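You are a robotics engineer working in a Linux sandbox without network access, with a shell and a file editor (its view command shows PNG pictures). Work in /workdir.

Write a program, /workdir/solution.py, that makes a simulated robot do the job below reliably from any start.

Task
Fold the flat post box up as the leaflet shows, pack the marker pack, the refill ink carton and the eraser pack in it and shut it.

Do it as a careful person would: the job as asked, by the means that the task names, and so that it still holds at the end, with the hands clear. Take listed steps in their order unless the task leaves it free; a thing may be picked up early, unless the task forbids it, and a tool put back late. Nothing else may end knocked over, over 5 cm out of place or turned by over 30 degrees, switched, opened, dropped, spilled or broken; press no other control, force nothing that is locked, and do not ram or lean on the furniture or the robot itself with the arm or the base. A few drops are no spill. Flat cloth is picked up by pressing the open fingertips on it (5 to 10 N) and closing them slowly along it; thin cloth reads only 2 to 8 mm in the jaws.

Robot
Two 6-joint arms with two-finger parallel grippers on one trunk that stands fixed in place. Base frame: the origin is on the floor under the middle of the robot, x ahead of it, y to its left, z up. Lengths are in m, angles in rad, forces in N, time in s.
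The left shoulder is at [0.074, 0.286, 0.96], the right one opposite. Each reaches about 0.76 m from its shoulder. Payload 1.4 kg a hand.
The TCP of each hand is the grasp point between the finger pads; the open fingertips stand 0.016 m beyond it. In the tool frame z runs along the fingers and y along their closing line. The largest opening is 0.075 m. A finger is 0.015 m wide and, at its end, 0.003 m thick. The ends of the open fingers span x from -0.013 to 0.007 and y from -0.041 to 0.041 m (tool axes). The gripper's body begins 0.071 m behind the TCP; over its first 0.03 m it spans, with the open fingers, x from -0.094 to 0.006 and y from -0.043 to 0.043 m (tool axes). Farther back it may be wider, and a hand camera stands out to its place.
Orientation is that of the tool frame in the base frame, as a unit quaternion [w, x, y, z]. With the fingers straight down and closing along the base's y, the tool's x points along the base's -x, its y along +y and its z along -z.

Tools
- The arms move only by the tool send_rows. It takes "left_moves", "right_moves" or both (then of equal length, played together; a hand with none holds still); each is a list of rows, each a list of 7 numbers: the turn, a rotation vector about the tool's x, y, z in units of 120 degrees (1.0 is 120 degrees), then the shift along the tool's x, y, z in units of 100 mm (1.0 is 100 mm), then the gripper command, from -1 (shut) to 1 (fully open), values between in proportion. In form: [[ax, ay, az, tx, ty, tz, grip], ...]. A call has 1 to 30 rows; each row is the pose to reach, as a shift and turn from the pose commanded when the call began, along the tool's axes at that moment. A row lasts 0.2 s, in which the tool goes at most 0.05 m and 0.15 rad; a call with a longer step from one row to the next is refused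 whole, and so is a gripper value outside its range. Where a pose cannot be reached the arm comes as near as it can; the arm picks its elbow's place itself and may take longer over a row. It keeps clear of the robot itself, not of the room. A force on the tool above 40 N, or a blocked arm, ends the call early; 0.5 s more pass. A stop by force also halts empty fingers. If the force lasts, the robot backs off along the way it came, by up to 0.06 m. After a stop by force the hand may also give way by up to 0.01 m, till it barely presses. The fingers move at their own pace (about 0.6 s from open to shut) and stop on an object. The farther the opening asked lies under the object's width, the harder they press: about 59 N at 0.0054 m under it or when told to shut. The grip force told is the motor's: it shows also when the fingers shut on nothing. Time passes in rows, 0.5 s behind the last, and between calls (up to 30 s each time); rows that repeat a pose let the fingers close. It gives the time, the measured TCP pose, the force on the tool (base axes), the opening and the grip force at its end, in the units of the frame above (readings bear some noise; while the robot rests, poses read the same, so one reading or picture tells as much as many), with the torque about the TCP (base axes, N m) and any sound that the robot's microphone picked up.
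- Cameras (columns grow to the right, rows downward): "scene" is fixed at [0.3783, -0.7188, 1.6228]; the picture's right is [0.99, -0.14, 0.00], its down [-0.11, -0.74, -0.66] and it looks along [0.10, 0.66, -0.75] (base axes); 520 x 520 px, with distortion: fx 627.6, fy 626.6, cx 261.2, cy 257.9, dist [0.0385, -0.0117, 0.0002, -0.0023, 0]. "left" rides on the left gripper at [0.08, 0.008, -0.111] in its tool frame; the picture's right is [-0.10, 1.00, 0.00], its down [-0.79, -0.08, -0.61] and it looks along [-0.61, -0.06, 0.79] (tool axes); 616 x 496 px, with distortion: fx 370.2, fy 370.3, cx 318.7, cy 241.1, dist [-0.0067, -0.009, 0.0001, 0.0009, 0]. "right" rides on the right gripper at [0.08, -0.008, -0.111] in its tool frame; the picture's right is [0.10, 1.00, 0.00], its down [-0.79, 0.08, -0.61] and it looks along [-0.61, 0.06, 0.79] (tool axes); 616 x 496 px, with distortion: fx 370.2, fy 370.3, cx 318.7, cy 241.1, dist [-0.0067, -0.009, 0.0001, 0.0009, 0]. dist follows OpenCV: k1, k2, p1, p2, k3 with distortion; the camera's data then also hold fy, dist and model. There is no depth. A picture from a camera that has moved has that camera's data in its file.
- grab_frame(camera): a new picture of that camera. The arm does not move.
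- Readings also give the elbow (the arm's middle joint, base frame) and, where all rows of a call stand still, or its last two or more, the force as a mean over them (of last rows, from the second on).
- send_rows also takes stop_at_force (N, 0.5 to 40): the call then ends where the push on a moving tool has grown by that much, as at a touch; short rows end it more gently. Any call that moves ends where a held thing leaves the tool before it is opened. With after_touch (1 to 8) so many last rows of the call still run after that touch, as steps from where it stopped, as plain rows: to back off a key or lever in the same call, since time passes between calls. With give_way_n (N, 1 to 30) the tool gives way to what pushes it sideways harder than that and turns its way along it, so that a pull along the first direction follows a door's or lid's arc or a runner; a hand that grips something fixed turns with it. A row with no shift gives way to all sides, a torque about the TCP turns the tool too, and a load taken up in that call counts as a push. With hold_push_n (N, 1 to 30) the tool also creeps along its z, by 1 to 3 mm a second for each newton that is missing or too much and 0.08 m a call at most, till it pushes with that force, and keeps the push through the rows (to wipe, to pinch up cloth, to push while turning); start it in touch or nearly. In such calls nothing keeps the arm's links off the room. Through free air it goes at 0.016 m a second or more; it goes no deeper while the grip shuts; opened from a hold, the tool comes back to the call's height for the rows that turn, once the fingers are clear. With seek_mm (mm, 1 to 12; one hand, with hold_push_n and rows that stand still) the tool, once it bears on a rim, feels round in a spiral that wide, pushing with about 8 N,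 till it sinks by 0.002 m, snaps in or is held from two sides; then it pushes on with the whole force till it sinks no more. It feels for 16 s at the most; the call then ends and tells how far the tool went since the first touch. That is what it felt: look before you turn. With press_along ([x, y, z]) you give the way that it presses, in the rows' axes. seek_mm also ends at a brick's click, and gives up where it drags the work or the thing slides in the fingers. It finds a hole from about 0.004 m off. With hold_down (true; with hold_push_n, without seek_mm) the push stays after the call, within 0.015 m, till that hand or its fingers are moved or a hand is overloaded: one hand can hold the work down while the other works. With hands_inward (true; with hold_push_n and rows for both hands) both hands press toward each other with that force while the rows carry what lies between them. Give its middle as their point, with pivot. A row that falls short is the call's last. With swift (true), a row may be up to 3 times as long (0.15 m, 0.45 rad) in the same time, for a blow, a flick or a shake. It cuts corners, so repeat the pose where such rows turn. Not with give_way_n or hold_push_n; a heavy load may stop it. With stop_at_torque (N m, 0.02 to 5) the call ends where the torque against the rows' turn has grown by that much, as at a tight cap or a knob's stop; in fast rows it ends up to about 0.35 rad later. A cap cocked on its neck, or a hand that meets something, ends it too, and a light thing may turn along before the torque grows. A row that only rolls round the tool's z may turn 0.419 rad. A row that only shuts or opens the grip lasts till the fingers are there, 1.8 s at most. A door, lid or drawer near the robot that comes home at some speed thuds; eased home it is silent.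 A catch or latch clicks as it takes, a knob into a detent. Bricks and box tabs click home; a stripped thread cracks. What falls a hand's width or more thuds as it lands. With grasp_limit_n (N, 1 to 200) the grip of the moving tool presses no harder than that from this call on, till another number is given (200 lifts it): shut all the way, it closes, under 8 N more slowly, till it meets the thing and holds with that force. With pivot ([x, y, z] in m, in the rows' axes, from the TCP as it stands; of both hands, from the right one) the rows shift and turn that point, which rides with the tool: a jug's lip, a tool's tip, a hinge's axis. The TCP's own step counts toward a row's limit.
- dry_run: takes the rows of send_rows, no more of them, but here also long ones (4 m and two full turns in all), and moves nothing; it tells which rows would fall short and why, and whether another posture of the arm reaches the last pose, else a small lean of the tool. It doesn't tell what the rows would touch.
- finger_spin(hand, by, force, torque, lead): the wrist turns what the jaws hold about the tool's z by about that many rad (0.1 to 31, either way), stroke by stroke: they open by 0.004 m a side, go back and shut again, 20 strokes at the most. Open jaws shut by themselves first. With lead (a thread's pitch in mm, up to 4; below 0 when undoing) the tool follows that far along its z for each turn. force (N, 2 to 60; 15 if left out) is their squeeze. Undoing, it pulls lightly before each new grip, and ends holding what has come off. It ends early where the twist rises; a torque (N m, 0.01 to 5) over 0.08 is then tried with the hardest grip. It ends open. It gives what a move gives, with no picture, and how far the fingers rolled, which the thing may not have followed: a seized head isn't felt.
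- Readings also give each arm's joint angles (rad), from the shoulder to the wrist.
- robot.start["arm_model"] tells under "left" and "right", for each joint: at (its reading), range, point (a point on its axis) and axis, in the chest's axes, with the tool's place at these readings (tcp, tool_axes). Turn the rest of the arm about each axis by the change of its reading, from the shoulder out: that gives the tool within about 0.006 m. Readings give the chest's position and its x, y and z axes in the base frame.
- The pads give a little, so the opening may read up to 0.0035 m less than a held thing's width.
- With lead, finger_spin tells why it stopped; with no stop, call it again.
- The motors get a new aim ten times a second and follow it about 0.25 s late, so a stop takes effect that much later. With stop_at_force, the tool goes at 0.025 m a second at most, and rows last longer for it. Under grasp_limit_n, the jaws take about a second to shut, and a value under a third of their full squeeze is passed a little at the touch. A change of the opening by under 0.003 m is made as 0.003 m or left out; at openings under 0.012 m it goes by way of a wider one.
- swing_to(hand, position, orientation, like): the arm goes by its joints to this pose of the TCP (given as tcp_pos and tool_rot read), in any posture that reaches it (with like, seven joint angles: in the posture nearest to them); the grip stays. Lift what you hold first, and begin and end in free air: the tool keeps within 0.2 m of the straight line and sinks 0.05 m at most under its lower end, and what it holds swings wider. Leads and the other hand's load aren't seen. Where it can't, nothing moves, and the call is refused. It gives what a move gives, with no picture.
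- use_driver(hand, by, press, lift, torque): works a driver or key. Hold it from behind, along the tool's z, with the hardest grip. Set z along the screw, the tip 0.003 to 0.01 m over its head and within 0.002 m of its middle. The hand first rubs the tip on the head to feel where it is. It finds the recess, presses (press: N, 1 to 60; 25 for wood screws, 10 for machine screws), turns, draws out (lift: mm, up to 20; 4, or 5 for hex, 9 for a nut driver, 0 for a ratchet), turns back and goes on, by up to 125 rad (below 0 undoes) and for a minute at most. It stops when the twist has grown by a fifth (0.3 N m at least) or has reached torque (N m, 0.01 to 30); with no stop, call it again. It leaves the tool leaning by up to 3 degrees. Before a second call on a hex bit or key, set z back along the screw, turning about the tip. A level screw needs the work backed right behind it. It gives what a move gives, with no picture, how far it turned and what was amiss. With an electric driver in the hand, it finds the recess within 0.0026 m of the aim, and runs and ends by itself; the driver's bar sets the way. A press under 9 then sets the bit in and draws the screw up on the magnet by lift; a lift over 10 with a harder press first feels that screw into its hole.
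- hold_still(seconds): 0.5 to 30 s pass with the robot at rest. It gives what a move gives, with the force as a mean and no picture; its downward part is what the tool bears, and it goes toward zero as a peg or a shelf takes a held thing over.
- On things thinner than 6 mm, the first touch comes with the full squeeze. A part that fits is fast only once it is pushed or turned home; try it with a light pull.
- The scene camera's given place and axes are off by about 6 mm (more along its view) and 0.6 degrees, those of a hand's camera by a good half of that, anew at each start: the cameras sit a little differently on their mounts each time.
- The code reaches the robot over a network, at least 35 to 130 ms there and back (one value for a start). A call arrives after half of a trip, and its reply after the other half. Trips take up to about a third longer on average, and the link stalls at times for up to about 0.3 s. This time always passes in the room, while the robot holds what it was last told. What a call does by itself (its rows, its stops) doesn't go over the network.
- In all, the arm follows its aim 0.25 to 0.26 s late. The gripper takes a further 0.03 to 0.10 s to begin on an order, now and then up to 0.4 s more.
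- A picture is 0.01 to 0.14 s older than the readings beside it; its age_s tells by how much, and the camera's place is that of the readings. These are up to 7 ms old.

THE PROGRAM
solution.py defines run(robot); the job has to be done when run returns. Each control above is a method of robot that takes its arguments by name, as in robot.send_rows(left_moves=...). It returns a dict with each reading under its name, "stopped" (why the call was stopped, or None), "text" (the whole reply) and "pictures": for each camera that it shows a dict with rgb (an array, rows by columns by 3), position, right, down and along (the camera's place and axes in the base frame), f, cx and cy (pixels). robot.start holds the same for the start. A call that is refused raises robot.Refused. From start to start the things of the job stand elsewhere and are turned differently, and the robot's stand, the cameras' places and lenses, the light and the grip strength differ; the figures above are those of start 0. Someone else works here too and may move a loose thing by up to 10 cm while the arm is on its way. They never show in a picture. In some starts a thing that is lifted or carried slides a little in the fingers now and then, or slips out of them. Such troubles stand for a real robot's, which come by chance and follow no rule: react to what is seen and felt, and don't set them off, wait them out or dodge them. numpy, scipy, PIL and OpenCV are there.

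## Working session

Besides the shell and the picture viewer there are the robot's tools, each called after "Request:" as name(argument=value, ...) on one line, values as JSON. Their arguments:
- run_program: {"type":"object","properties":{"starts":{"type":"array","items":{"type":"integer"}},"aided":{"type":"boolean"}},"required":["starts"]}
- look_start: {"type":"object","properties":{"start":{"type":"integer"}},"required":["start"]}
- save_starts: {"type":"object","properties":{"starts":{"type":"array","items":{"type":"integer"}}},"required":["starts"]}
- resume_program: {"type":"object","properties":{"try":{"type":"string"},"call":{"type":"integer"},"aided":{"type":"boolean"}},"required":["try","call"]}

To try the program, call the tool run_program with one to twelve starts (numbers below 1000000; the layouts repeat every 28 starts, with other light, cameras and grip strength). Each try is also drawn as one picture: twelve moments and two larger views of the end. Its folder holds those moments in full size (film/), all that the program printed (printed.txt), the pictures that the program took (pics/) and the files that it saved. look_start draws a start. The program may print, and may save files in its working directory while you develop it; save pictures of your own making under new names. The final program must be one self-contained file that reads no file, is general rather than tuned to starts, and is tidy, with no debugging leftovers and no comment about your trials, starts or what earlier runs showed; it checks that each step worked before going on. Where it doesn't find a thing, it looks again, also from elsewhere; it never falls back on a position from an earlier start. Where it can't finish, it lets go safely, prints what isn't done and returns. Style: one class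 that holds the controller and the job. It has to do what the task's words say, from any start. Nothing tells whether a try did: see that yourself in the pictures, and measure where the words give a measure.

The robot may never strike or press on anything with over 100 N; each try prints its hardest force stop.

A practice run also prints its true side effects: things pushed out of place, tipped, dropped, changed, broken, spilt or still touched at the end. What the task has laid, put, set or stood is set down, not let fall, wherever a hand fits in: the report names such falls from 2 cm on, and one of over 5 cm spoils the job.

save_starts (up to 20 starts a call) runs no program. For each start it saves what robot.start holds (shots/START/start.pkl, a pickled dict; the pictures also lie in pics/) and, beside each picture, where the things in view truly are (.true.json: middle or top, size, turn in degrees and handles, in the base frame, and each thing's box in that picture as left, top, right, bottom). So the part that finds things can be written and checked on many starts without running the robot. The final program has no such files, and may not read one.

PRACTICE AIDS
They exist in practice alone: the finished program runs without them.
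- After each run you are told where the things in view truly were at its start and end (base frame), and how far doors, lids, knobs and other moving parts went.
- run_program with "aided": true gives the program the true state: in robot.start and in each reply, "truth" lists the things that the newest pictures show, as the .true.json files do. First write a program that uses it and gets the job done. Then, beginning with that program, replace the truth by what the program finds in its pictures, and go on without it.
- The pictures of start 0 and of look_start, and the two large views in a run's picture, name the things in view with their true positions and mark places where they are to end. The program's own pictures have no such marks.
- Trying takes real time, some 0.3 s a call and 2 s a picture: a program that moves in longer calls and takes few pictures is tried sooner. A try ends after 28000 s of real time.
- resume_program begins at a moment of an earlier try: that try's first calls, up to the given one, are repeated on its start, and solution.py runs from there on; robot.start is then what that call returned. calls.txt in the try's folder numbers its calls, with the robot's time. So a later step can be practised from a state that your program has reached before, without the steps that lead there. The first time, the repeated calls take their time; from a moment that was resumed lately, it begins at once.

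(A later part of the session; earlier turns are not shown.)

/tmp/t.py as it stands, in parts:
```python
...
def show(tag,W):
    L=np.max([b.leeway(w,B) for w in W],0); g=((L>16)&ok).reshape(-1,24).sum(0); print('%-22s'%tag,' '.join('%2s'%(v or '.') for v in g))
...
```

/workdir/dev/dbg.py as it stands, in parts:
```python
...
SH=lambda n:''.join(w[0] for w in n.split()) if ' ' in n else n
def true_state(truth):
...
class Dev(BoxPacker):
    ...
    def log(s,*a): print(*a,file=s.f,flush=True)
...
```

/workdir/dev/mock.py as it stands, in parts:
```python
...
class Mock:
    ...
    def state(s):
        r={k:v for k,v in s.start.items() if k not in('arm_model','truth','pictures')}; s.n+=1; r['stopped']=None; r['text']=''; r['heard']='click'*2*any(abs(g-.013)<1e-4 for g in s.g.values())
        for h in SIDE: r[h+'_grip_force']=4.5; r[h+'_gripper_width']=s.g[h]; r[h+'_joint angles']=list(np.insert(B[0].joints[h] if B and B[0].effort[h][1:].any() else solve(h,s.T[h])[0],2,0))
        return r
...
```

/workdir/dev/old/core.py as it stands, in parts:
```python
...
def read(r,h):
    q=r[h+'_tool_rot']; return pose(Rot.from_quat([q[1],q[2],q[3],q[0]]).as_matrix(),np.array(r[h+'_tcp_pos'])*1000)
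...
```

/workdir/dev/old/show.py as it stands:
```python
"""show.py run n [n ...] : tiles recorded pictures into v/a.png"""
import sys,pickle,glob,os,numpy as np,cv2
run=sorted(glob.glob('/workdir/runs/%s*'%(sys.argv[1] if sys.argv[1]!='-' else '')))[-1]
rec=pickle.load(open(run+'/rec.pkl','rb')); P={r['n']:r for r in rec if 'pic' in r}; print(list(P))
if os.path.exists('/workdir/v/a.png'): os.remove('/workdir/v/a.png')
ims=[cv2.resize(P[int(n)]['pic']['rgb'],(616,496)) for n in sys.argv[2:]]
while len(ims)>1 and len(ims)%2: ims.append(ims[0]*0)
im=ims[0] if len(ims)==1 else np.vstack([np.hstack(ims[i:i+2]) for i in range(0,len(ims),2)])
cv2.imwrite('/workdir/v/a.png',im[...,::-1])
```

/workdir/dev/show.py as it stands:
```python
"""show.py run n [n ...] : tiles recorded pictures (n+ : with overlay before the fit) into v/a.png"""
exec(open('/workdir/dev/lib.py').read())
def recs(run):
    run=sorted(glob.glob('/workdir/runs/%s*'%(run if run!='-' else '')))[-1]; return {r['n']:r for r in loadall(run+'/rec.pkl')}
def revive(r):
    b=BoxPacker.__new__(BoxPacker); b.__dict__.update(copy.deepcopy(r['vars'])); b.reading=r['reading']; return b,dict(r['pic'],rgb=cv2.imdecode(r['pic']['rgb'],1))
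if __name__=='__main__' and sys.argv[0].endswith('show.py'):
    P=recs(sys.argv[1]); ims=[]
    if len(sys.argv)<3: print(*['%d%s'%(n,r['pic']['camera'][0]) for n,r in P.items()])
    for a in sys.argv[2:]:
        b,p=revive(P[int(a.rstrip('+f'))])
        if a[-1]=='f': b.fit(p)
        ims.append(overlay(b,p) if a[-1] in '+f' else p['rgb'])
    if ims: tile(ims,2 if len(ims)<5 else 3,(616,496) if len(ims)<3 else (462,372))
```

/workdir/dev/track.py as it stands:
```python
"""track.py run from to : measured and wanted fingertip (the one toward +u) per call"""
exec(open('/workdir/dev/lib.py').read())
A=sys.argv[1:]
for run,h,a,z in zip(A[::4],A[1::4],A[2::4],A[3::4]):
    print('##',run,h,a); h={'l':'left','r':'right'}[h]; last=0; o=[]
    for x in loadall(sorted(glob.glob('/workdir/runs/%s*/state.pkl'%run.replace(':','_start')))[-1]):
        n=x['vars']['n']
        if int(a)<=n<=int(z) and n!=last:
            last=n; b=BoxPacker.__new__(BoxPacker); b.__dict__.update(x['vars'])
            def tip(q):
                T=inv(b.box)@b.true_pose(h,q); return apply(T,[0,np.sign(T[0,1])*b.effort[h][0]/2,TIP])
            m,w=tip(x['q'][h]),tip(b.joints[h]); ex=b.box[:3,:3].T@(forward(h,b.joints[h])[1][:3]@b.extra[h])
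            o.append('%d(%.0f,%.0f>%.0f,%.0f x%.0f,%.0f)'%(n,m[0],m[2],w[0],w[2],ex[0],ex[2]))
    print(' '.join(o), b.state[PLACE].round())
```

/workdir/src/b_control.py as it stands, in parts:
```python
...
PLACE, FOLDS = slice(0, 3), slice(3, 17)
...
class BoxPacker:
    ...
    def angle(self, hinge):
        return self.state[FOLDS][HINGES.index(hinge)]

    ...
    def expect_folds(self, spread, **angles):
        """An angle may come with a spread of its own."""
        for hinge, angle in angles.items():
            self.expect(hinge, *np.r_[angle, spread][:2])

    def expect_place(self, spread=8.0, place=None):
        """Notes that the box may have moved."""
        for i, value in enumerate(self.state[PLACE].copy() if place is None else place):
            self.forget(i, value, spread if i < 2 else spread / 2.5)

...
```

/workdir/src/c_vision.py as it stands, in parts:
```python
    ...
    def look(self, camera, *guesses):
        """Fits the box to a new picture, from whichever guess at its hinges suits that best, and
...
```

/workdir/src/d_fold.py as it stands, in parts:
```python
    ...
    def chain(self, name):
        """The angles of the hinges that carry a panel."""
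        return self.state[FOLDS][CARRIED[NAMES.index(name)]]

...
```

Request:
run_program(starts=[24,10,11,12], aided=true)

```text
start 24: the program ran to its end; ended at 1436 s after 656 calls; force stops 0; side effects: none; picture: runs/097_start24/film.png
truly, at the start (base frame, m): flat post box middle [0.499, 0.283, 0.741], turned 41.0 degrees; marker pack middle [0.576, -0.173, 0.758], turned 163.0 degrees; flat post box inside top [0.498, 0.284, 0.743], turned 41.0 degrees; refill ink carton middle [0.622, -0.098, 0.76], turned 156.0 degrees; eraser pack middle [0.619, -0.013, 0.757], turned 168.0 degrees; flat post box left back ear middle [0.356, 0.271, 0.741], turned to 0.0 degrees (shut 90.0, open 0.0); flat post box left lid wing middle [0.31, 0.342, 0.741], turned to 0.0 degrees (shut 90.0, open 0.0); flat post box left side middle [0.412, 0.207, 0.741], turned to 0.0 degrees (shut 90.0, open 0.0); flat post box back wall middle [0.443, 0.347, 0.741], turned to -0.0 degrees (shut 90.0, open 0.0); flat post box lid middle [0.39, 0.408, 0.741], turned to -0.0 degrees (shut 90.0, open 0.0); flat post box left front ear middle [0.469, 0.141, 0.741], turned to -0.0 degrees (shut 90.0, open 0.0); flat post box lid flap middle [0.34, 0.466, 0.741], turned to 0.0 degrees (shut 90.0, open 0.0); flat post box front wall middle [0.556, 0.218, 0.741], turned to -0.0 degrees (shut 90.0, open 0.0); flat post box wall top middle [0.574, 0.197, 0.741], turned to -0.0 degrees (shut 90.0, open 0.0); flat post box right lid wing middle [0.467, 0.479, 0.741], turned to 0.0 degrees (shut 90.0, open 0.0); flat post box right back ear middle [0.531, 0.423, 0.741], turned to 0.0 degrees (shut 90.0, open 0.0)
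truly, at the end (base frame, m): flat post box middle [0.414, 0.255, 0.742], turned -77.0 degrees; marker pack middle [0.576, -0.173, 0.758], turned 163.0 degrees; flat post box inside top [0.416, 0.255, 0.743], turned -77.0 degrees; refill ink carton middle [0.622, -0.098, 0.76], turned 156.0 degrees; eraser pack middle [0.619, -0.013, 0.757], turned 168.0 degrees; flat post box left side middle [0.393, 0.346, 0.766], turned to 84.1 degrees (shut 90.0, open 0.0); flat post box left front ear middle [0.345, 0.305, 0.768], turned to 93.8 degrees (shut 90.0, open 0.0); flat post box left back ear middle [0.459, 0.334, 0.768], turned to 82.8 degrees (shut 90.0, open 0.0); flat post box inner wall middle [0.358, 0.242, 0.799], turned to 13.2 degrees (shut 90.0, open 0.0); flat post box wall top middle [0.335, 0.236, 0.786], turned to 78.8 degrees (shut 90.0, open 0.0); flat post box front wall middle [0.343, 0.238, 0.763], turned to 61.6 degrees (shut 90.0, open 0.0); flat post box left lid wing middle [0.555, 0.395, 0.742], turned to 0.2 degrees (shut 90.0, open 0.0); flat post box back wall middle [0.498, 0.274, 0.742], turned to 0.1 degrees (shut 90.0, open 0.0); flat post box right front ear middle [0.372, 0.177, 0.77], turned to 89.9 degrees (shut 90.0, open 0.0); flat post box right back ear middle [0.49, 0.202, 0.77], turned to 82.0 degrees (shut 90.0, open 0.0)
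truly, parts that move: flat post box left back ear turns from 90 (shut) to 0 (open) degrees: 0 at the start, -27.9 to 159.8 on the way, 82.8 at the end; flat post box left lid wing turns from 90 (shut) to 0 (open) degrees: 0 at the start, 0 to 0.3 on the way, 0.2 at the end; flat post box left side turns from 90 (shut) to 0 (open) degrees: 0 at the start, 0 to 146.6 on the way, 84.1 at the end; flat post box back wall turns from 90 (shut) to 0 (open) degrees: -0 at the start, -3.5 to 0.7 on the way, 0.1 at the end; flat post box lid turns from 90 (shut) to 0 (open) degrees: -0 at the start, -0.7 to 3 on the way, -0.1 at the end; flat post box left front ear turns from 90 (shut) to 0 (open) degrees: -0 at the start, -27.9 to 168.6 on the way, 93.8 at the end; flat post box lid flap turns from 90 (shut) to 0 (open) degrees: 0 at the start, 0 to 0 on the way, 0 at the end; flat post box front wall turns from 90 (shut) to 0 (open) degrees: -0 at the start, -1.5 to 108.7 on the way, 61.6 at the end

start 10: the program ran to its end; ended at 1477 s after 631 calls; force stops 0; side effects: none; picture: runs/097_start10/film.png
truly, at the start (base frame, m): flat post box middle [0.314, 0.101, 0.741], turned -99.0 degrees; marker pack middle [0.368, -0.18, 0.758], turned 85.0 degrees; flat post box inside top [0.316, 0.101, 0.743], turned -99.0 degrees; refill ink carton middle [0.45, -0.211, 0.76], turned 78.0 degrees; eraser pack middle [0.533, -0.192, 0.757], turned 90.0 degrees; flat post box front wall middle [0.23, 0.114, 0.741], turned to -0.0 degrees (shut 90.0, open 0.0); flat post box back wall middle [0.399, 0.088, 0.741], turned to -0.0 degrees (shut 90.0, open 0.0); flat post box left side middle [0.332, 0.216, 0.741], turned to 0.0 degrees (shut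 90.0, open 0.0); flat post box wall top middle [0.202, 0.119, 0.741], turned to -0.0 degrees (shut 90.0, open 0.0); flat post box right side middle [0.297, -0.013, 0.741], turned to 0.0 degrees (shut 90.0, open 0.0); flat post box left back ear middle [0.416, 0.202, 0.741], turned to 0.0 degrees (shut 90.0, open 0.0); flat post box left front ear middle [0.246, 0.229, 0.741], turned to -0.0 degrees (shut 90.0, open 0.0); flat post box inner wall middle [0.176, 0.123, 0.741], turned to -0.0 degrees (shut 90.0, open 0.0); flat post box right back ear middle [0.381, -0.026, 0.741], turned to 0.0 degrees (shut 90.0, open 0.0); flat post box right front ear middle [0.21, 0.0, 0.741], turned to -0.0 degrees (shut 90.0, open 0.0); flat post box lid middle [0.479, 0.076, 0.741], turned to -0.0 degrees (shut 90.0, open 0.0)
truly, at the end (base frame, m): flat post box middle [0.503, -0.002, 0.741], turned 15.0 degrees; marker pack middle [0.493, 0.031, 0.752], turned -164.0 degrees; refill ink carton middle [0.475, -0.03, 0.754], turned 13.0 degrees; eraser pack middle [0.544, -0.005, 0.751], turned 17.0 degrees
truly, parts that move: flat post box front wall turns from 90 (shut) to 0 (open) degrees: -0 at the start, -3.8 to 91.1 on the way, 89.4 at the end; flat post box back wall turns from 90 (shut) to 0 (open) degrees: -0 at the start, -3.7 to 90.6 on the way, 87.6 at the end; flat post box left side turns from 90 (shut) to 0 (open) degrees: 0 at the start, 0 to 160 on the way, 90.1 at the end; flat post box wall top turns from 90 (shut) to 0 (open) degrees: -0 at the start, -0.1 to 97.7 on the way, 89.8 at the end; flat post box right side turns from 90 (shut) to 0 (open) degrees: 0 at the start, 0 to 142.1 on the way, 89.8 at the end; flat post box left back ear turns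 from 90 (shut) to 0 (open) degrees: 0 at the start, -74.5 to 161.6 on the way, 90.1 at the end; flat post box left front ear turns from 90 (shut) to 0 (open) degrees: -0 at the start, -74.5 to 160.4 on the way, 89.6 at the end; flat post box inner wall turns from 90 (shut) to 0 (open) degrees: -0 at the start, -0 to 110 on the way, 89.4 at the end

start 11: the program ran to its end; ended at 1168 s after 495 calls; force stops 0; side effects: none; picture: runs/097_start11/film.png
truly, at the start (base frame, m): flat post box middle [0.456, 0.163, 0.741], turned -104.0 degrees; marker pack middle [0.53, -0.247, 0.758], turned 165.0 degrees; flat post box inside top [0.457, 0.163, 0.743], turned -104.0 degrees; refill ink carton middle [0.574, -0.171, 0.76], turned 158.0 degrees; eraser pack middle [0.569, -0.086, 0.757], turned 170.0 degrees; flat post box right front ear middle [0.342, 0.074, 0.741], turned to -0.0 degrees (shut 90.0, open 0.0); flat post box wall top middle [0.346, 0.192, 0.741], turned to -0.0 degrees (shut 90.0, open 0.0); flat post box inner wall middle [0.32, 0.199, 0.741], turned to -0.0 degrees (shut 90.0, open 0.0); flat post box front wall middle [0.373, 0.185, 0.741], turned to -0.0 degrees (shut 90.0, open 0.0); flat post box right side middle [0.427, 0.051, 0.741], turned to 0.0 degrees (shut 90.0, open 0.0); flat post box left front ear middle [0.4, 0.297, 0.741], turned to -0.0 degrees (shut 90.0, open 0.0); flat post box right back ear middle [0.509, 0.03, 0.741], turned to 0.0 degrees (shut 90.0, open 0.0); flat post box back wall middle [0.539, 0.142, 0.741], turned to -0.0 degrees (shut 90.0, open 0.0); flat post box left side middle [0.485, 0.275, 0.741], turned to 0.0 degrees (shut 90.0, open 0.0); flat post box left back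 ear middle [0.567, 0.254, 0.741], turned to 0.0 degrees (shut 90.0, open 0.0); flat post box right lid wing middle [0.593, 0.02, 0.741], turned to 0.0 degrees (shut 90.0, open 0.0)
truly, at the end (base frame, m): flat post box middle [0.486, 0.057, 0.741], turned 27.0 degrees
truly, parts that move: flat post box right front ear turns from 90 (shut) to 0 (open) degrees: -0 at the start, -31.9 to 157.2 on the way, 89.6 at the end; flat post box wall top turns from 90 (shut) to 0 (open) degrees: -0 at the start, -0.1 to 97.8 on the way, 85.1 at the end; flat post box inner wall turns from 90 (shut) to 0 (open) degrees: -0 at the start, -0 to 108.6 on the way, 94 at the end; flat post box front wall turns from 90 (shut) to 0 (open) degrees: -0 at the start, -0.1 to 91.6 on the way, 89.4 at the end; flat post box right side turns from 90 (shut) to 0 (open) degrees: 0 at the start, 0 to 147.9 on the way, 89.8 at the end; flat post box left front ear turns from 90 (shut) to 0 (open) degrees: -0 at the start, -48.1 to 162.4 on the way, 89.6 at the end; flat post box right back ear turns from 90 (shut) to 0 (open) degrees: 0 at the start, -31.8 to 149.9 on the way, 89.4 at the end; flat post box back wall turns from 90 (shut) to 0 (open) degrees: -0 at the start, -0.8 to 90.6 on the way, 87.6 at the end

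start 12: the program ran to its end; ended at 1211 s after 500 calls; force stops 0; side effects: none; picture: runs/097_start12/film.png
truly, at the start (base frame, m): flat post box middle [0.438, 0.07, 0.741], turned -74.0 degrees; marker pack middle [0.457, -0.34, 0.758], turned 178.0 degrees; flat post box inside top [0.439, 0.071, 0.743], turned -74.0 degrees; refill ink carton middle [0.482, -0.256, 0.76], turned 171.0 degrees; eraser pack middle [0.457, -0.175, 0.757], turned -177.0 degrees; flat post box inner wall middle [0.303, 0.033, 0.741], turned to -0.0 degrees (shut 90.0, open 0.0); flat post box wall top middle [0.328, 0.04, 0.741], turned to -0.0 degrees (shut 90.0, open 0.0); flat post box front wall middle [0.355, 0.047, 0.741], turned to -0.0 degrees (shut 90.0, open 0.0); flat post box left front ear middle [0.322, 0.158, 0.741], turned to -0.0 degrees (shut 90.0, open 0.0); flat post box right front ear middle [0.384, -0.065, 0.741], turned to -0.0 degrees (shut 90.0, open 0.0); flat post box left side middle [0.407, 0.182, 0.741], turned to 0.0 degrees (shut 90.0, open 0.0); goods work board middle [0.462, -0.255, 0.744], turned 176.0 degrees; flat post box right side middle [0.468, -0.041, 0.741], turned to 0.0 degrees (shut 90.0, open 0.0); flat post box back wall middle [0.52, 0.093, 0.741], turned to -0.0 degrees (shut 90.0, open 0.0); flat post box left back ear middle [0.489, 0.204, 0.741], turned to 0.0 degrees (shut 90.0, open 0.0); flat post box right back ear middle [0.551, -0.018, 0.741], turned to 0.0 degrees (shut 90.0, open 0.0)
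truly, at the end (base frame, m): flat post box middle [0.44, -0.064, 0.741], turned -3.0 degrees; marker pack middle [0.44, -0.028, 0.752], turned 176.0 degrees; flat post box inside top [0.44, -0.062, 0.743], turned -3.0 degrees; refill ink carton middle [0.405, -0.06, 0.754], turned 176.0 degrees; eraser pack middle [0.48, -0.099, 0.751], turned -179.0 degrees; goods work board middle [0.462, -0.258, 0.744], turned 177.0 degrees
truly, parts that move: flat post box inner wall turns from 90 (shut) to 0 (open) degrees: -0 at the start, -0 to 110 on the way, 89.8 at the end; flat post box wall top turns from 90 (shut) to 0 (open) degrees: -0 at the start, -0.2 to 97.2 on the way, 89.3 at the end; flat post box front wall turns from 90 (shut) to 0 (open) degrees: -0 at the start, -1.3 to 91.4 on the way, 89.4 at the end; flat post box left front ear turns from 90 (shut) to 0 (open) degrees: -0 at the start, -70.6 to 161.9 on the way, 89.6 at the end; flat post box right front ear turns from 90 (shut) to 0 (open) degrees: -0 at the start, -32.8 to 149.3 on the way, 89.6 at the end; flat post box left side turns from 90 (shut) to 0 (open) degrees: 0 at the start, 0 to 159.1 on the way, 89.2 at the end; flat post box right side turns from 90 (shut) to 0 (open) degrees: 0 at the start, 0 to 148.3 on the way, 89.2 at the end; flat post box back wall turns from 90 (shut) to 0 (open) degrees: -0 at the start, -2.5 to 21.1 on the way, 7 at the end
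```

```bash
cd /workdir; python dev/lg.py 097:24 | cut -c1-420; python dev/lg.py 097:12 | cut -c1-520
```

```text
### 097_start24 c
right side l @28 |push 5N |rock 4N rs=6 |prise l [26 -74 51] w45/2N rs=81 |bend 3N rbe=-21 rs=144 rfe=-21 c
left side r @73 |push 5N rbe=-6 rs=83 rfe=-6 |rock 5N ls=6 |prise r [17 106 26] w45/4N ls=21 |bend 0N ls=51 <99 r 0.75 [-1 2 0] lbe=-15?(0)>
left side r @102 |bend 4N lbe=-28 ls=147 lfe=-28
left back ear r @137 c
left front ear l @160
right front ear l @169 <175 l 0.78 [-5 1 -0] rfe=1(85)>
right front ear l @178 c
right back ear l @202 c
front l <226 l 0.68 [-5 -1 -0] rs=83(89)> @227 |push 7N lbe=84 ls=84 lfe=84 rbe=83 rs=90 rfe=86 |rock 4N front=2 |prise l [-94 -22 88] w44/1N front=46 top=11 inner=10 <236 l 0.76 [-4 0 0] top=9?(0) inner=-8?(0)>
front l @239 |bend 59N lfe=89 front=85 top=3 inner=6 rfe=89 c
inner l @273 |over l [-41 -13 67] w66/0N ls=65 lfe=143 front=106 top=36 rs=66 inner=21 rfe=146 |roll l [-38 -21 36] w32/1N lfe=169 front=102 top=101 rs=64 inner=18 rfe=169 |squeeze l [-47 -18 30] w18/56N lfe=166 front=89 top=147 inner=-1 rfe=166 |squeeze l [-44 -16 19] w25/51N front=87 top=137 inner=13 |squeeze l [-44 -16 16] w26/53N top=126 inner=27 299 REFIND <302 s 0.59 [-2 -5 -1] inner=40?(12) rs=83(66) rfe=85(98
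inner l <343 l 0.00 FAILED [-5 -2 0] > 343 REFIND
inner l <356 l 0.00 FAILED [-6 -2 0] > @357 |over l [-49 -17 65] w66/0N ls=84 lfe=105 front=81 top=80 rs=80 inner=13 rfe=124 |roll l [-40 -17 52] w33/8N ls=89 lfe=110 front=90 rs=92 inner=16 rfe=137 375 REFIND <381 l 0.72 [-6 0 0] front=94(62)> c c
inner r <402 r 0.00 FAILED [-5 -2 0] > 402 REFIND
inner r <414 r 0.00 FAILED [-4 0 0] > @415 |over r [-54 -16 51] w36/1N ls=85 lfe=98 top=69 rs=84 inner=14 rfe=114 |roll r [-55 -9 44] w33/3N ls=91 top=81 rs=92 inner=19 |squeeze r [-60 -6 53] w0/42N top=89 inner=9 rfe=110 435 REFIND <440 s 0.72 [-4 0 0] inner=107?(11)> c
inner r @456 |over r [-47 23 51] w37/3N ls=85 lfe=113 top=70 rs=85 inner=15 rfe=115 |roll r [-45 23 44] w34/12N ls=91 top=81 rs=92 inner=20 |squeeze r [-52 16 53] w0/45N lfe=110 top=88 inner=7 rfe=110 473 REFIND
inner r @486 |over r [-47 21 52] w36/2N ls=83 lfe=118 top=68 rs=84 inner=14 rfe=119 |roll r [-44 21 46] w32/4N ls=91 lfe=120 top=79 rs=91 inner=18 rfe=121 |squeeze r [-33 2 51] w0/44N lfe=104 front=80 top=92 inner=15 rfe=98 504 REFIND <510 l 0.72 [-5 0 0] lfe=84(94)>
inner r @517 |over r [-47 23 51] w37/3N ls=84 lfe=117 front=92 top=70 rs=84 rfe=116 |roll r [-43 22 47] w33/1N ls=92 lfe=118 top=80 rs=91 inner=17 rfe=118 |squeeze r [-35 2 50] w0/45N lfe=102 front=83 top=92 inner=14 rfe=102 534 REFIND <540 l 0.73 [-6 0 0] lfe=84(90)> c
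inner r @555 |over r [-54 -10 53] w36/2N ls=85 lfe=104 front=91 top=69 rs=84 rfe=111 |roll r [-56 -3 45] w33/7N ls=91 top=82 rs=92 inner=21 rfe=109 |squeeze r [-60 1 54] w0/46N top=90 inner=12 rfe=103 # 576 (left hand): the arm was blocked (hand on something outside) 576 REFIND <581 s 0.71 [-4 0 0] rfe=85(91)>
inner r @591 |over r [-55 -11 52] w36/1N ls=85 lfe=105 top=68 rs=84 inner=15 rfe=111 |roll r [-56 -4 43] w33/7N ls=91 top=77 rs=92 inner=29 rfe=108 |squeeze r [-61 14 56] w0/40N front=88 top=86 inner=14 rfe=106 # 612 right arm would meet the other arm; s', '(left hand): the arm was blocked (hand on something outside) 612 REFIND
inner r @627 |over r [-54 -9 52] w36/1N ls=84 lfe=92 front=92 top=68 rs=84 rfe=115 |roll r [-55 -2 44] w33/13N ls=91 top=77 rs=92 inner=24 |squeeze r [-60 -0 53] w0/45N top=89 inner=10 rfe=106 648 REFIND
Stopped: failed with the inner Not done: folding the walls, folding the lid's flap and wings, packing the goods, shutting the box.

### 097_start12
left side l @19 |push 6N |rock 3N ls=6 |prise l [-10 86 54] w44/2N ls=77 |bend 4N lfe=-71 ls=159 lbe=-71 <47 l 0.81 [-3 5 1] lfe=-15?(-34)>
right side r @58 |push 7N lfe=-34 ls=87 lbe=-34 |rock 5N rs=6 |prise r [-43 -69 53] w44/2N rs=88 |bend 4N rfe=-33 rs=148 rbe=-33 <87 r 0.73 [-5 4 -0] rbe=-4(-14)>
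left front ear l @100 c
left back ear l @124
right back ear l @133 c
right front ear l <154 r 0.51 [-3 22 -2] > @159
front r @176 |push 7N lfe=85 rfe=82 rs=85 lbe=86 rbe=82 |rock 5N |prise r [-75 39 79] w44/1N inner=5 top=6 front=57 rfe=84 rs=83 <185 r 0.77 [-4 5 -0] top=9?(1) inner=-6?(1)>
front r <193 r 0.57 [-7 2 -0] rs=83(90)> @194 |bend 53N inner=3 top=1 front=90 lfe=90 rfe=90 rs=90 rbe=78 <210 r 0.57 [-4 3 -0] inner=-2?(5) rfe=81(88)> c <214 l 0.72 [-9 3 1] rbe=82(75)>
inner l @229 |over l [-46 -22 68] w66/0N inner=18 top=56 lfe=107 rfe=99 rs=83 rbe=75 |roll l [-43 -24 38] w32/0N inner=29 top=97 front=89 lfe=90 rfe=90 ls=90 rs=90 |squeeze l [-51 -21 22] w9/50N inner=110 top=70 rs=88 |seat r [-50 55 53] w5/0N l [-50 -21 19] w13/0N inner=108 # 262 heard: click, click |seat r [-48 55 51] w5/0N l [-50 -22 18] w13/1N inner=96 top=83 c
back l @284 |push l w45/7N ls=91 |rock l w45/4N |prise l w44/1N back=14 lid=48 flap=4
back l @297 <303 l 0.63 [-5 5 1] flap=51(58)> c
right wing l @321 |bend l w73/0N inner=98 ls=90 back=-1 rbe=77 lid=2 rw=86 flap=58 |press l w18/2N rw=172 <334 l 0.71 [-6 4 0] rw=110(96)>
left wing l @337 |bend l w74/0N lw=73 lid=3 rw=96 |press l w22/21N lw=158 lid=1 c
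marker pack r @366 |lower r [26 -2 10] w41/13N 379 REFIND 384 spot marker l [-5 3 1] in [21 0 12] -2 0
refill ink carton r @390 |lower r [-13 38 11] w25/14N 403 REFIND 407 spot marker l [-5 2 -0] in [23 -1 12] -2 0 407 spot refill l [-3 1 -1] in [-18 41 14] 0 0
eraser pack r @413 |lower r [-15 -38 8] w33/14N 426 REFIND 431 spot marker l [-4 2 1] in [33 2 12] 2 0 431 spot eraser l [-6 3 1] in [-16 -38 11] -1 0 431 spot refill l [-4 1 2] in [-16 41 14] 0 0 c
lid l @445 |half l w0/34N r [41 11 22] w7/0N inner=94 top=86 back=14 lbe=78 lid=68 <460 r 0.00 FAILED [-63 84 -4] back=85(12) lid=59(65) lbe=86(77)> 461 REFIND c
lid l @479 |half l [95 -2 71] w0/37N r [-3 -33 22] w8/0N inner=90 top=89 back=19 lbe=83 rbe=89 lid=89 <493 r 0.00 FAILED [3 63 -0] inner=96(90) back=85(16) lid=59(90)> 494 REFIND <497 s 0.55 [-4 45 2] > <499 r 0.52 [-6 3 1] back=62(7) lid=68(49) lw=77(83)>
```

```bash
cd /workdir && python dev/lg.py 097:10 | cut -c1-420; python dev/lg.py 097:11 | cut -c1-320
```

```text
### 097_start10
left side l @19 |push 6N |rock 5N ls=6 |prise l [31 79 52] w44/2N ls=81 |bend 3N ls=160 lbe=-74 lfe=-74 <45 l 0.74 [7 -3 1] lfe=-15?(-35) lbe=-15?(-35)> c
right side l # 61 ["right arm would meet the robot's body"] @65 # 67 ["right arm would meet the robot's body; "] |push 0N ls=86 lbe=-35 lfe=-35 # 69 ["right arm would meet the robot's body; "]
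right side l @81 |push 3N |rock 3N rs=6 |prise l [-5 -92 52] w44/2N rs=73 |bend 3N rs=142 rbe=-16 rfe=-16 <110 l 0.81 [6 2 -0] rbe=-15?(-2)>
right back ear l @120
left back ear l @135 c
right front ear l @160
left front ear l @176
front l @191 |push 5N ls=90 rs=82 lbe=85 lfe=85 rbe=84 rfe=85 |rock 3N front=3 |prise l [-87 -7 86] w44/1N front=56 top=7 lfe=89 inner=6
front l @203 |bend 60N front=82 inner=8 rfe=88 <219 l 0.81 [1 2 1] inner=-0?(6)>
inner l @222 |over l [-61 -18 66] w66/0N front=91 top=55 lfe=104 inner=18 rfe=98 |roll l [-54 -23 37] w32/1N front=88 top=98 rs=90 lfe=90 inner=28 rfe=90 |squeeze l [-61 -19 22] w9/60N front=90 top=70 rs=88 inner=110 |seat r [-59 59 52] w4/0N l [-62 -20 22] w14/0N inner=108 |seat r [-58 59 51] w5/3N l [-62 -20 22] w14/0N # 260 heard: click, click |seat r [-56 59 47] w6/10N l [-62 -20 22] w14/0N top=84 inner=95 # 262 
back l @282 |push l w45/7N |rock l w45/5N |prise l w44/0N back=41 lbe=87 lid=15 flap=3
back l @295 c
left wing l @320 |bend l w74/0N back=0 lbe=85 lid=0 lw=87 flap=56 |press l w17/1N lw=172 <333 l 0.57 [6 -3 0] back=-8?(5) lid=-7?(0) lw=71(96)>
left wing l <335 l 0.00 FAILED [6 -3 0] > 335 REFIND
left wing l @350 |bend l w74/0N lw=96 |press l w18/0N lw=172 c c
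right wing l @388 |bend l w73/1N back=2 lw=100 rw=95 flap=54 |press l w17/1N back=0 rw=172
marker pack l @406 |lower l [4 -2 15] w43/11N 419 REFIND 423 spot marker l [6 -5 -2] in [21 2 12] 8 0
refill ink carton r @429 |lower r [-35 32 21] w25/15N 442 REFIND 446 spot marker l [6 -4 -0] in [23 0 12] 2 0 446 spot refill l [6 -6 1] in [-24 35 14] -2 0
eraser pack r @452 |lower r [-27 -36 7] w33/15N 465 REFIND 469 spot marker l [5 -4 1] in [35 0 12] 3 0 469 spot eraser l [10 -6 0] in [-16 -39 11] 1 0 469 spot refill l [6 -4 1] in [-21 34 14] -2 0 c
lid l @484 |half l [36 -0 75] w0/42N r [-51 35 48] w6/0N back=91 top=90 lbe=90 inner=89 rbe=90 lid=39 flap=57 <497 r 0.00 FAILED [0 2 -1] top=84(90) inner=96(89) lid=54(35) rbe=84(90)> 498 REFIND <503 l 0.64 [4 -2 -0] back=28(47) lid=59(19) flap=-11(57) rw=90?(96)>
back l @512 |grip l w0/46N back=39 lbe=86 rbe=86 lid=17 <517 l 0.55 [12 -3 0] back=28(39)>
back l @526 |grip l w0/44N <531 l 0.53 [15 -9 3] > <532 s 0.56 [15 -9 3] > 532 REFIND
back l <547 l 0.45 [14 -15 -0] > @548 |grip w0/43N c <557 r 0.00 FAILED [11 -3 1] > 557 REFIND
back l @570 |grip w0/46N
lid l @585 |half l [22 -3 76] w0/41N r [-68 -8 45] w9/4N back=90 lbe=90 rbe=90 lid=53 <597 r 0.68 [9 -7 -0] lid=58(52)> |tuck r [-20 -3 57] w55/2N back=86 lid=82 flap=112 |home r [-48 -4 47] w66/0N lid=96 flap=84 624 REFIND <630 r 0.70 [6 -1 1] back=105(88) lid=79(96)> 630 spot marker r FAILED in [35 1 12] 1 0 630 spot refill r FAILED in [-19 34 14] -2 0 630 spot eraser r FAILED in [-13 -39 11] 2 0
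The box is folded, packed and shut.

### 097_start11
left side l @19 |push 8N |rock 5N ls=6 |prise l [0 68 49] w44/2N ls=89 |bend 2N lfe=-48 ls=153 lbe=-48 <46 l 0.82 [-1 -6 1] lfe=-15?(-30) lbe=-16(-30)>
right side r @56 |push 4N lfe=-30 ls=86 lbe=-30 |rock 5N rs=6 |prise r [18 -111 41] w44/3N rs=39 |bend 6N rfe=-32 rs=148 rbe=-32 <86 r 0.68 [0 -4 -1] rbe=-4(-12)> c
left back ear l @103 c
right back ear l @129
left front ear r @145
right front ear l @162
front r @179 |push 6N rfe=85 rs=86 lfe=86 rbe=82 lbe=85 |rock 5N |prise r [-86 36 82] w44/1N top=7 inner=5 front=56
front r @191 |bend 58N rfe=90 top=1 inner=2 front=90 lfe=90 c
inner l @224 |over l [-52 -15 70] w66/0N rfe=102 top=54 inner=17 lfe=110 |roll l [-44 -22 40] w32/0N rfe=90 top=98 inner=20 rs=90 lfe=90 ls=90 |squeeze l [-54 -18 21] w8/58N top=72 inner=109 rs=88 ls=88 # 254 heard: click, click |seat r [-49 62 50] w6/0N l [-54 -18 21] w13/0N top=80 inner=98 c
back l @274 |push l w45/6N |rock l w45/5N |prise l w44/1N back=28 lid=32 flap=4
back l @287 <293 l 0.49 [-6 -2 -0] flap=0(56)> <294 s 0.67 [-6 -4 0] back=42(5) lid=29?(6)> 294 REFIND c
left wing r @314 |bend r w73/1N top=85 inner=94 back=0 lid=1 lw=82 flap=56 |press r w18/3N lw=172 c
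right wing l @343 |bend l w73/1N rw=91 lid=2 lw=96 |press l w18/1N rw=172 lid=-0 c
marker pack r @371 |lower r [20 4 13] w41/15N 384 REFIND 388 spot marker l [-3 -6 -1] in [19 1 12] -3 0
refill ink carton r <393 r 0.69 [-5 -5 -0] lfe=84(90)> @394 |lower r [-19 44 12] w25/14N 407 REFIND 411 spot marker l [-4 -5 -1] in [21 2 12] -4 0 411 spot refill l [-2 -8 -3] in [-21 38 14] 0 0
eraser pack r @417 |lower r [-15 -29 8] w33/15N 430 REFIND 434 spot eraser l [1 -7 -0] in [-14 -39 11] -1 0 434 spot marker l [-3 -6 -2] in [35 4 12] 2 0 434 spot refill l [-5 -8 0] in [-18 38 14] 0 0 c
lid l @448 |half l [29 7 78] w0/41N r [-57 40 51] w8/0N rbe=90 back=90 lbe=90 lid=47 <461 r 0.64 [-1 -8 -0] lid=52(46) rbe=83(90)> |tuck r [-15 19 60] w55/2N back=86 rw=93 lid=80 flap=113 |home r [-48 19 48] w66/0N lid=96 flap=84 488 REFIND <494 l 0.78 [-6 -4 -0] lw=87(94)>
The box is folded, packed and shut.
```

```bash
cd /workdir && tail -n 24 runs/097_start12/log.txt | cut -c1-260; python dev/track.py 097:12 l 440 459 | cut -c1-600; python dev/track.py 097:12 r 438 459 | cut -c1-600; python dev/show.py 097_start12 | tr ' ' '\n' | tail -18 | tr '\n' ' '; awk '$1>=262 && $1<=345 || /^way inner/' runs/097_start24/log.txt | cut -c1-200 | head -34; python dev/track.py 097:24 l 273 290 | cut -c1-600;  python dev/track.py 097:12 l 229 245 | cut -c1-600; python dev/track.py 097:11 l 224 240 | cut -c1-600; python dev/track.py 097:10 l 222 238 | cut -c1-600;
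```

```text
way lid left [-0.6 -0.  -0.8] [-55.5   0. ] [ 0.6 -0.5 -0.6]
440 look r 0.49  [-3.  5. -0.] rw=110(96)
444 look l 0.55  [-5.  1.  0.] rw=110(96)
445 == shut
455 half l [128.7   5.4  77.1] F [ 1  1 -4] w0/34N r [41.5 11.  22.6] F [-1 -2 10] w7/0N [543.  -1. 123.] inner=94 top=86 back=14 lbe=78 lid=68
457 slid l [124.5   8.3  79.6] F [4 2 1] w0/34N r [39.4 10.9 22.5] F [ 0 -5  9] w6/0N [543.  -1. 123.] lid=70
460 look r 0.00 FAILED [-63.  84.  -4.] back=85(12) lid=59(65) flap=55?(58) lbe=86(77) rw=110(96)
461 REFIND
464 look s 0.66  [-7.  6.  2.] back=46 lid=11 flap=41 lw=89 rw=100
466 look r 0.63  [-7.  5.  1.] back=8(7) lid=50(47) flap=53(58) lbe=86(77)
carry to [442.  -6.  87.] right 16 4 
468 look r 0.57  [-7.  5.  1.] lbe=86(77)
472 look r 0.57  [-6.  8.  0.] lbe=86(77)
way lid left [-0.6 -0.  -0.8] [-55.5 -40. ] [ 0.7 -0.  -0.7]
474 look r 0.49  [-6.  9.  0.] lbe=86(77)
478 look l 0.68  [-7. 10.  0.] lbe=86(77)
479 == shut
488 half l [95.6 -2.6 71.8] F [5 2 0] w0/37N r [ -3.  -33.5  22.1] F [-1 -1  9] w8/0N [439. -62.  89.] inner=90 top=89 back=19 lbe=83 rbe=89 lid=89
490 slid l [95.1 -0.9 76.7] F [ 1 -2 -1] w0/37N r [ -4.9 -34.1  21.8] F [-1  3  9] w8/0N [439. -62.  89.] rbe=86
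493 look r 0.00 FAILED [ 3. 63. -0.] inner=96(90) back=85(16) lid=59(90) flap=56?(58)
494 REFIND
497 look s 0.55  [-4. 45.  2.] back=42 lid=21 flap=48 lw=77 rw=90?
499 look r 0.52  [-6.  3.  1.] inner=96(90) back=62(7) lid=68(49) flap=60?(58) lw=77(83) rw=90?
Stopped: found no place where the arms reach the left wing. Not done: shutting the box.
## 097:12 l 440
440(541,226>542,225 x0,0) 441(541,226>542,225 x0,0) 442(541,225>542,225 x0,0) 443(259,88>261,88 x0,0) 444(261,88>261,88 x0,0) 445(259,90>261,88 x0,0) 447(89,88>85,83 x0,0) 448(69,81>46,82 x0,0) 449(57,81>46,82 x-22,1) 450(53,82>46,82 x-30,2) 451(8,71>36,77 x-30,2) 452(26,75>36,77 x-2,10) 453(35,76>36,77 x8,12) 456(30,80>26,87 x0,0) 458(30,79>26,87 x0,0) 459(30,79>26,87 x0,0) [485.  73. 119.]
## 097:12 r 438
438(3,88>5,91 x0,0) 439(-56,123>-55,126 x0,0) 440(-54,123>-54,123 x0,0) 441(-55,121>-55,126 x0,0) 442(-52,54>-55,58 x0,0) 443(-52,54>-55,58 x0,0) 444(-50,54>-52,58 x0,0) 445(-49,54>-52,58 x0,0) 447(-49,55>-52,58 x0,0) 448(-66,54>-52,58 x0,0) 449(-75,54>-52,58 x0,0) 450(-77,54>-52,58 x0,0) 451(-49,25>-52,58 x0,0) 452(-49,25>-52,58 x0,0) 453(-49,25>-52,58 x0,0) 456(-52,25>-52,58 x0,0) 458(-87,104>-87,103 x0,0) 459(9,177>8,178 x0,0) [485.  73. 119.]
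434r 438r 440r 444l 455s 457s 460r 464s 466r 468r 472r 474r 478l 488s 490s 493r 497s 499r 265 look l 0.81  [-8.  0. -0.] top=7?(3) inner=7?(8)
way inner left [ 0.   0.6 -0.8] [8 0] [-0.6  0.1 -0.8]
268 look r 0.80  [-6.  0. -0.] top=7?(3) inner=6?(8)
272 look l 0.76  [-6. -5.  1.] top=6?(3) inner=8?(8)
273 == inner
283 over l [-41.  -13.9  67.5] F [ 3 -1  6] w66/0N [ 398.  101. -165.] ls=65 lfe=143 front=106 top=36 rs=66 inner=21 rfe=146
291 roll l [-38.7 -21.7  36.7] F [-1  2  5] w32/1N [ 398.  101. -165.] lfe=169 front=102 top=101 rs=64 inner=18 rfe=169
293 squeeze l [-47.2 -18.4  30.9] F [ 5 -6 12] w18/56N [ 398.  101. -165.] lfe=166 front=89 top=147 inner=-1 rfe=166
295 squeeze l [-44.7 -16.3  19.3] F [2 0 5] w25/51N [ 398.  101. -165.] front=87 top=137 inner=13
297 squeeze l [-44.3 -16.5  16.8] F [ 4 -3  6] w26/53N [ 398.  101. -165.] top=126 inner=27
299 REFIND
302 look s 0.59  [-2. -5. -1.] front=75? top=31? inner=40?(12) rs=83(66) rfe=85(98)
304 look l 0.57  [-4. -3. -1.] front=88(59) top=22?(79) inner=22?(12) ls=83(67) lfe=83(98) rs=83(66) rfe=85(98)
306 look l 0.65  [-3. -4. -1.] front=88(59) top=25?(79) inner=21?(12) ls=83(67) lfe=83(98) rs=83(66) rfe=85(98)
310 look l 0.58  [-6. -2. -0.] front=87(48) top=25?(79) inner=21?(13) ls=83(67) lfe=83(98) rs=83(66) rfe=85(98)
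312 look l 0.58  [-5. -2. -0.] front=88(48) top=25?(79) inner=21?(13) ls=83(67) lfe=83(98) rs=83(66) rfe=85(98)
316 look l 0.54  [-6. -2. -0.] front=88(48) top=25?(79) inner=21?(13) ls=83(67) lfe=83(98) rs=83(66) rfe=85(98)
318 look l 0.56  [-5. -2. -0.] front=88(48) top=25?(79) inner=21?(13) ls=83(67) lfe=83(98) rs=83(66) rfe=85(98)
322 look l 0.00 FAILED [ -56. -127.  -13.] front=88(49) top=25? inner=21?(13) ls=83(67) lfe=83(98) rs=83(66) rfe=85(98)
322 REFIND
324 look s 0.58  [-6. -1.  0.] top=26? inner=20? rs=83(66) rfe=85(98)
326 look l 0.58  [-6. -1. -0.] front=87(49) top=26?(79) inner=20?(13) ls=83(67) lfe=83(98) rs=83(66) rfe=85(98)
328 look l 0.60  [-5. -2. -0.] front=88(49) top=25?(79) inner=21?(13) ls=83(67) lfe=83(98) rs=83(66) rfe=85(98)
332 look l 0.00 FAILED [-57. -95.  -8.] front=88(49) top=25?(79) inner=21?(13) ls=83(67) lfe=83(98) rs=83(64) rfe=85(98)
332 REFIND
334 look s 0.59  [-5. -1.  0.] top=25? inner=20? rs=83(64) rfe=85(98)
336 look l 0.57  [-5. -2. -0.] front=88(49) top=25?(79) inner=20?(13) ls=83(67) lfe=83(98) rs=83(64) rfe=85(98)
way inner left [ 0.   0.6 -0.8] [8 0] [-0.6  0.1 -0.8]
339 look r 0.54  [-5. -2. -0.] front=84(49) top=40?(79) inner=10?(13) ls=83(67) lfe=83(98) rs=83(64) rfe=85(98)
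343 look l 0.00 FAILED [-5. -2.  0.] front=84(49) top=40?(79) inner=10?(13) ls=83(67) lfe=83(98) rs=83(64) rfe=85(98)
343 REFIND
way inner left [ 0.   0.6 -0.8] [8 0] [-0.6  0.1 -0.8]
way inner right [ 0.4  0.6 -0.6] [ 8 55] [ 0. -0. -1.]
way inner right [ 0.4  0.6 -0.6] [ 8 55] [ 0. -0. -1.]
## 097:24 l 273
273(-145,119>-144,119 x0,0) 274(-146,67>-144,64 x0,0) 275(-132,71>-122,64 x0,0) 276(-90,86>-80,81 x0,0) 277(-51,78>-36,80 x0,0) 278(-46,77>-36,80 x14,1) 279(-28,80>-36,80 x24,3) 280(-19,75>-30,71 x24,3) 281(-16,72>-30,71 x13,0) 282(-16,69>-30,71 x-1,0) 284(-12,46>-28,57 x0,0) 285(-11,47>-28,57 x0,13) 286(-8,52>-28,57 x0,25) 287(-12,50>-30,44 x-1,25) 288(-27,46>-34,37 x-1,24) 289(-29,44>-34,37 x-1,15) 290(-31,37>-34,37 x-1,9) [391.  95. 196.]
## 097:12 l 229
229(-143,119>-144,119 x0,0) 230(-143,65>-144,64 x0,0) 231(-131,70>-122,64 x0,0) 232(-94,86>-83,81 x0,0) 233(-55,79>-47,87 x0,0) 234(-52,83>-47,87 x8,6) 235(-46,88>-47,87 x13,8) 236(-36,83>-36,81 x13,8) 237(-21,74>-30,71 x13,8) 238(-20,71>-30,71 x4,6) 239(-21,70>-30,71 x-6,8) 241(-20,48>-28,57 x0,0) 242(-18,49>-28,57 x0,10) 243(-12,51>-28,57 x0,19) 244(-17,48>-30,45 x-1,19) 245(-35,44>-34,37 x-1,18) [348. 164. 181.]
## 097:11 l 224
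224(-140,120>-142,121 x0,0) 225(-143,66>-142,66 x0,0) 226(-128,70>-120,66 x0,0) 227(-89,83>-82,81 x0,0) 228(-54,80>-47,87 x0,0) 229(-52,80>-47,87 x7,6) 230(-47,87>-47,87 x12,12) 231(-43,84>-36,80 x12,12) 232(-38,81>-36,80 x18,7) 233(-24,70>-30,71 x18,7) 234(-23,70>-30,71 x12,8) 235(-25,71>-30,71 x6,9) 237(-23,47>-28,57 x0,0) 238(-22,46>-28,57 x-0,11) 239(-12,46>-28,57 x-0,22) 240(-18,44>-30,44 x-1,22) [411. 114. 187.]
## 097:10 l 222
222(-147,114>-148,116 x0,0) 223(-148,63>-148,61 x0,0) 224(-137,67>-126,61 x0,0) 225(-98,86>-84,81 x0,0) 226(-50,84>-47,87 x0,0) 227(-48,85>-47,87 x3,2) 228(-43,81>-36,80 x3,2) 229(-41,81>-36,80 x9,2) 230(-38,81>-36,80 x13,1) 231(-27,68>-30,71 x13,0) 232(-27,68>-30,71 x10,3) 233(-26,67>-30,71 x7,7) 235(-25,50>-28,57 x0,0) 236(-25,50>-28,57 x-0,7) 237(-20,52>-28,57 x-0,13) 238(-27,48>-30,44 x-1,13) [336. 145. 207.]
```

```bash
cd /workdir; cat > /tmp/t2.py <<'EOF'
import sys; sys.argv=['x']
exec(open('/workdir/dev/show.py').read())
for run in sorted(glob.glob('/workdir/runs/09[567]*')):
    P=recs(run[14:]); o=[]
    for e in ('left back ear','right back ear'):
        last=0; s=SH(e)
        for n in P:
            a=true_state(P[n]['truth'])[1].get(e)
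            if a and a>60 and abs(a-last)>2.4: s+=' %d:%.0f'%(n,a); last=a
        o.append(s[:90])
    print(run[14:],*o)
EOF
python /tmp/t2.py; python dev/lg.py 097:12 170 230 | cut -c1-500; python dev/show.py 097_start12 207 210 214 220 2>&1 | tail -1; python dev/show.py 097_start12 | tr ' ' '\n' | awk '$1+0>190 && $1+0<232' | tr '\n' ' '
```

```text
095_start0 lbe 132:85 473:90 rbe 147:84 196:80 305:84 473:90
095_start21 lbe 120:85 518:90 rbe 111:85 518:90
095_start3 lbe 153:85 763:90 768:88 853:85 926:89 965:85 993:90 1027:86 rbe 194:84 763:90 771:88 815:90 853:84 926:114 965:88 993:122 1030:89
095_start5 lbe 186:85 545:90 rbe 171:81 545:90
096_start10 lbe rbe
096_start24 lbe 127:85 rbe 118:84
096_start6 lbe 110:85 411:81 517:90 rbe 127:85 517:90
096_start9 lbe 169:85 485:90 rbe 145:85 485:90
097_start10 lbe 141:85 492:90 503:87 rbe 126:84 492:90 503:86 592:90
097_start11 lbe 109:85 456:90 rbe 135:82 441:80 456:90
097_start12 lbe 130:86 455:78 488:83 rbe 139:82 193:78 214:75 455:78 488:89 490:86 493:82
097_start24 lbe 143:84 rbe 208:83

### 097_start12 @176 |push r [-126 37 5] w45/7N lfe=85 rfe=82 rs=85 lbe=86 rbe=82 |rock r [-130 39 8] w45/5N |prise r [-75 39 79] w44/1N inner=5 top=6 front=57 rfe=84 rs=83 <185 r 0.77 [-4 5 -0] top=9?(1) inner=-6?(1)>
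front r[.6 -.4 -.7] [15 -92] [-.4 0 -.9] <193 r 0.57 [-7 2 -0] rs=83(90)> @194 |bend r [-52 18 89] w2/53N inner=3 top=1 front=90 lfe=90 rfe=90 rs=90 rbe=78 <210 r 0.57 [-4 3 -0] inner=-2?(5) rfe=81(88)>
carry to [347 157 182] left 8 7 <214 l 0.72 [-9 3 1] rbe=82(75)>
inner l[0 .6 -.8] [8 0] [-.3 -.4 -.9] @229
KeyError: 207
193r 208r 210r 214l 219l 223r 228l 
```

```bash
cd /workdir && python dev/show.py 097_start12 214+ 219+ 440+ 444+ && cat > /tmp/t3.py <<'EOF'
import sys; sys.argv=['x']
exec(open('/workdir/dev/show.py').read())
def trial(r,pre,*g):
    b,p=revive(r); b.grab=lambda c:p; pre(b); t=time.time(); m=b.look(p['camera'],*g); tp,ta=true_state(r['truth'])
    return '%.2f %s %s lw%.0f rw%.0f %.0fs'%(m,(b.state[PLACE]-tp)[:2].round() if tp is not None else '',b.chain('flap').round(),b.angle('left wing'),b.angle('right wing'),time.time()-t)
import re
for run in sorted(glob.glob('/workdir/runs/09[567]*')):
    L=open(run+'/log.txt').read(); ns=[int(n) for n in re.findall(r'(\d+) slid',L)]
    if not ns: continue
    P=recs(run[14:])
    for n in ns:
        k=min(j for j in P if j>n); r=P[k]; ta=true_state(P[n]['truth'])[1]; ta.update(true_state(r['truth'])[1])
        def wide(b): b.expect_place(5); b.expect_folds(3,back=88,lid=(b.angle('lid')-6,8))
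        print(run[14:],k,[round(ta.get(h,-1)) for h in('back','lid','flap')],trial(r,lambda b:0),'|',trial(r,wide))
EOF
python /tmp/t3.py
```

```text
095_start0 478 [90, 53, 56] 0.75 [  6. -10.] [86. 58. 57.] lw95 rw98 0s | 0.75 [ 5. -8.] [88. 55. 58.] lw95 rw98 0s
095_start21 523 [90, 49, 57] 0.60 [ 1. -3.] [85. 55. 55.] lw93 rw93 1s | 0.62 [-4. -8.] [89. 44. 50.] lw93 rw93 0s
095_start3 768 [64, 21, 48] 0.00 [-47.  48.] [85. 57. 54.] lw92 rw92 1s | 0.00 [-47.  48.] [88. 51. 54.] lw92 rw92 1s
095_start3 820 [90, 46, 44] 0.65 [1. 3.] [84. 53. 43.] lw92 rw92 0s | 0.64 [-0.  5.] [88. 48. 44.] lw92 rw92 0s
095_start3 932 [77, 69, 33] 0.51  [86. 56. 78.] lw92 rw92 1s | 0.47  [90. 48. 80.] lw92 rw92 1s
095_start3 998 [90, 75, -6] 0.67  [87. 76. 33.] lw92 rw92 0s | 0.44  [88. 65. 42.] lw92 rw92 1s
095_start5 550 [90, 49, 56] 0.65 [-10.  -7.] [86. 54. 56.] lw94 rw91 0s | 0.66 [-10.  -5.] [89. 51. 57.] lw94 rw91 0s
096_start6 522 [90, 41, 56] 0.57 [2. 3.] [84. 52. 50.] lw93 rw98 1s | 0.68 [0. 3.] [91. 39. 53.] lw93 rw98 0s
096_start9 490 [90, 51, 56] 0.62 [-4. -7.] [85. 52. 55.] lw95 rw91 0s | 0.64 [-9. -7.] [92. 41. 55.] lw95 rw91 0s
097_start10 497 [90, 35, 57] 0.00 [-0.  2.] [85. 54. 55.] lw96 rw93 1s | 0.67 [ 4. -3.] [91. 35. 54.] lw96 rw93 0s
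097_start10 597 [90, 52, 57] 0.68 [ 9. -7.] [85. 58. 59.] lw99 rw105 0s | 0.68 [ 7. -6.] [88. 55. 59.] lw99 rw105 0s
097_start11 461 [90, 46, 56] 0.64 [-1. -8.] [85. 52. 57.] lw94 rw92 0s | 0.52 [ -6. -10.] [87. 46. 59.] lw94 rw92 1s
097_start12 460 [12, 65, 58] 0.00 [-63.  84.] [85. 59. 55.] lw85 rw110 1s | 0.00 [-63.  84.] [88. 53. 55.] lw85 rw110 1s
097_start12 493 [16, 90, 58] 0.00 [ 3. 63.] [85. 59. 56.] lw87 rw94 1s | 0.00 [ 3. 63.] [88. 53. 56.] lw87 rw94 1s
```

View /workdir/v/a.png

```text
The path /workdir/v/a.png does not exist. Please provide a valid path.
```

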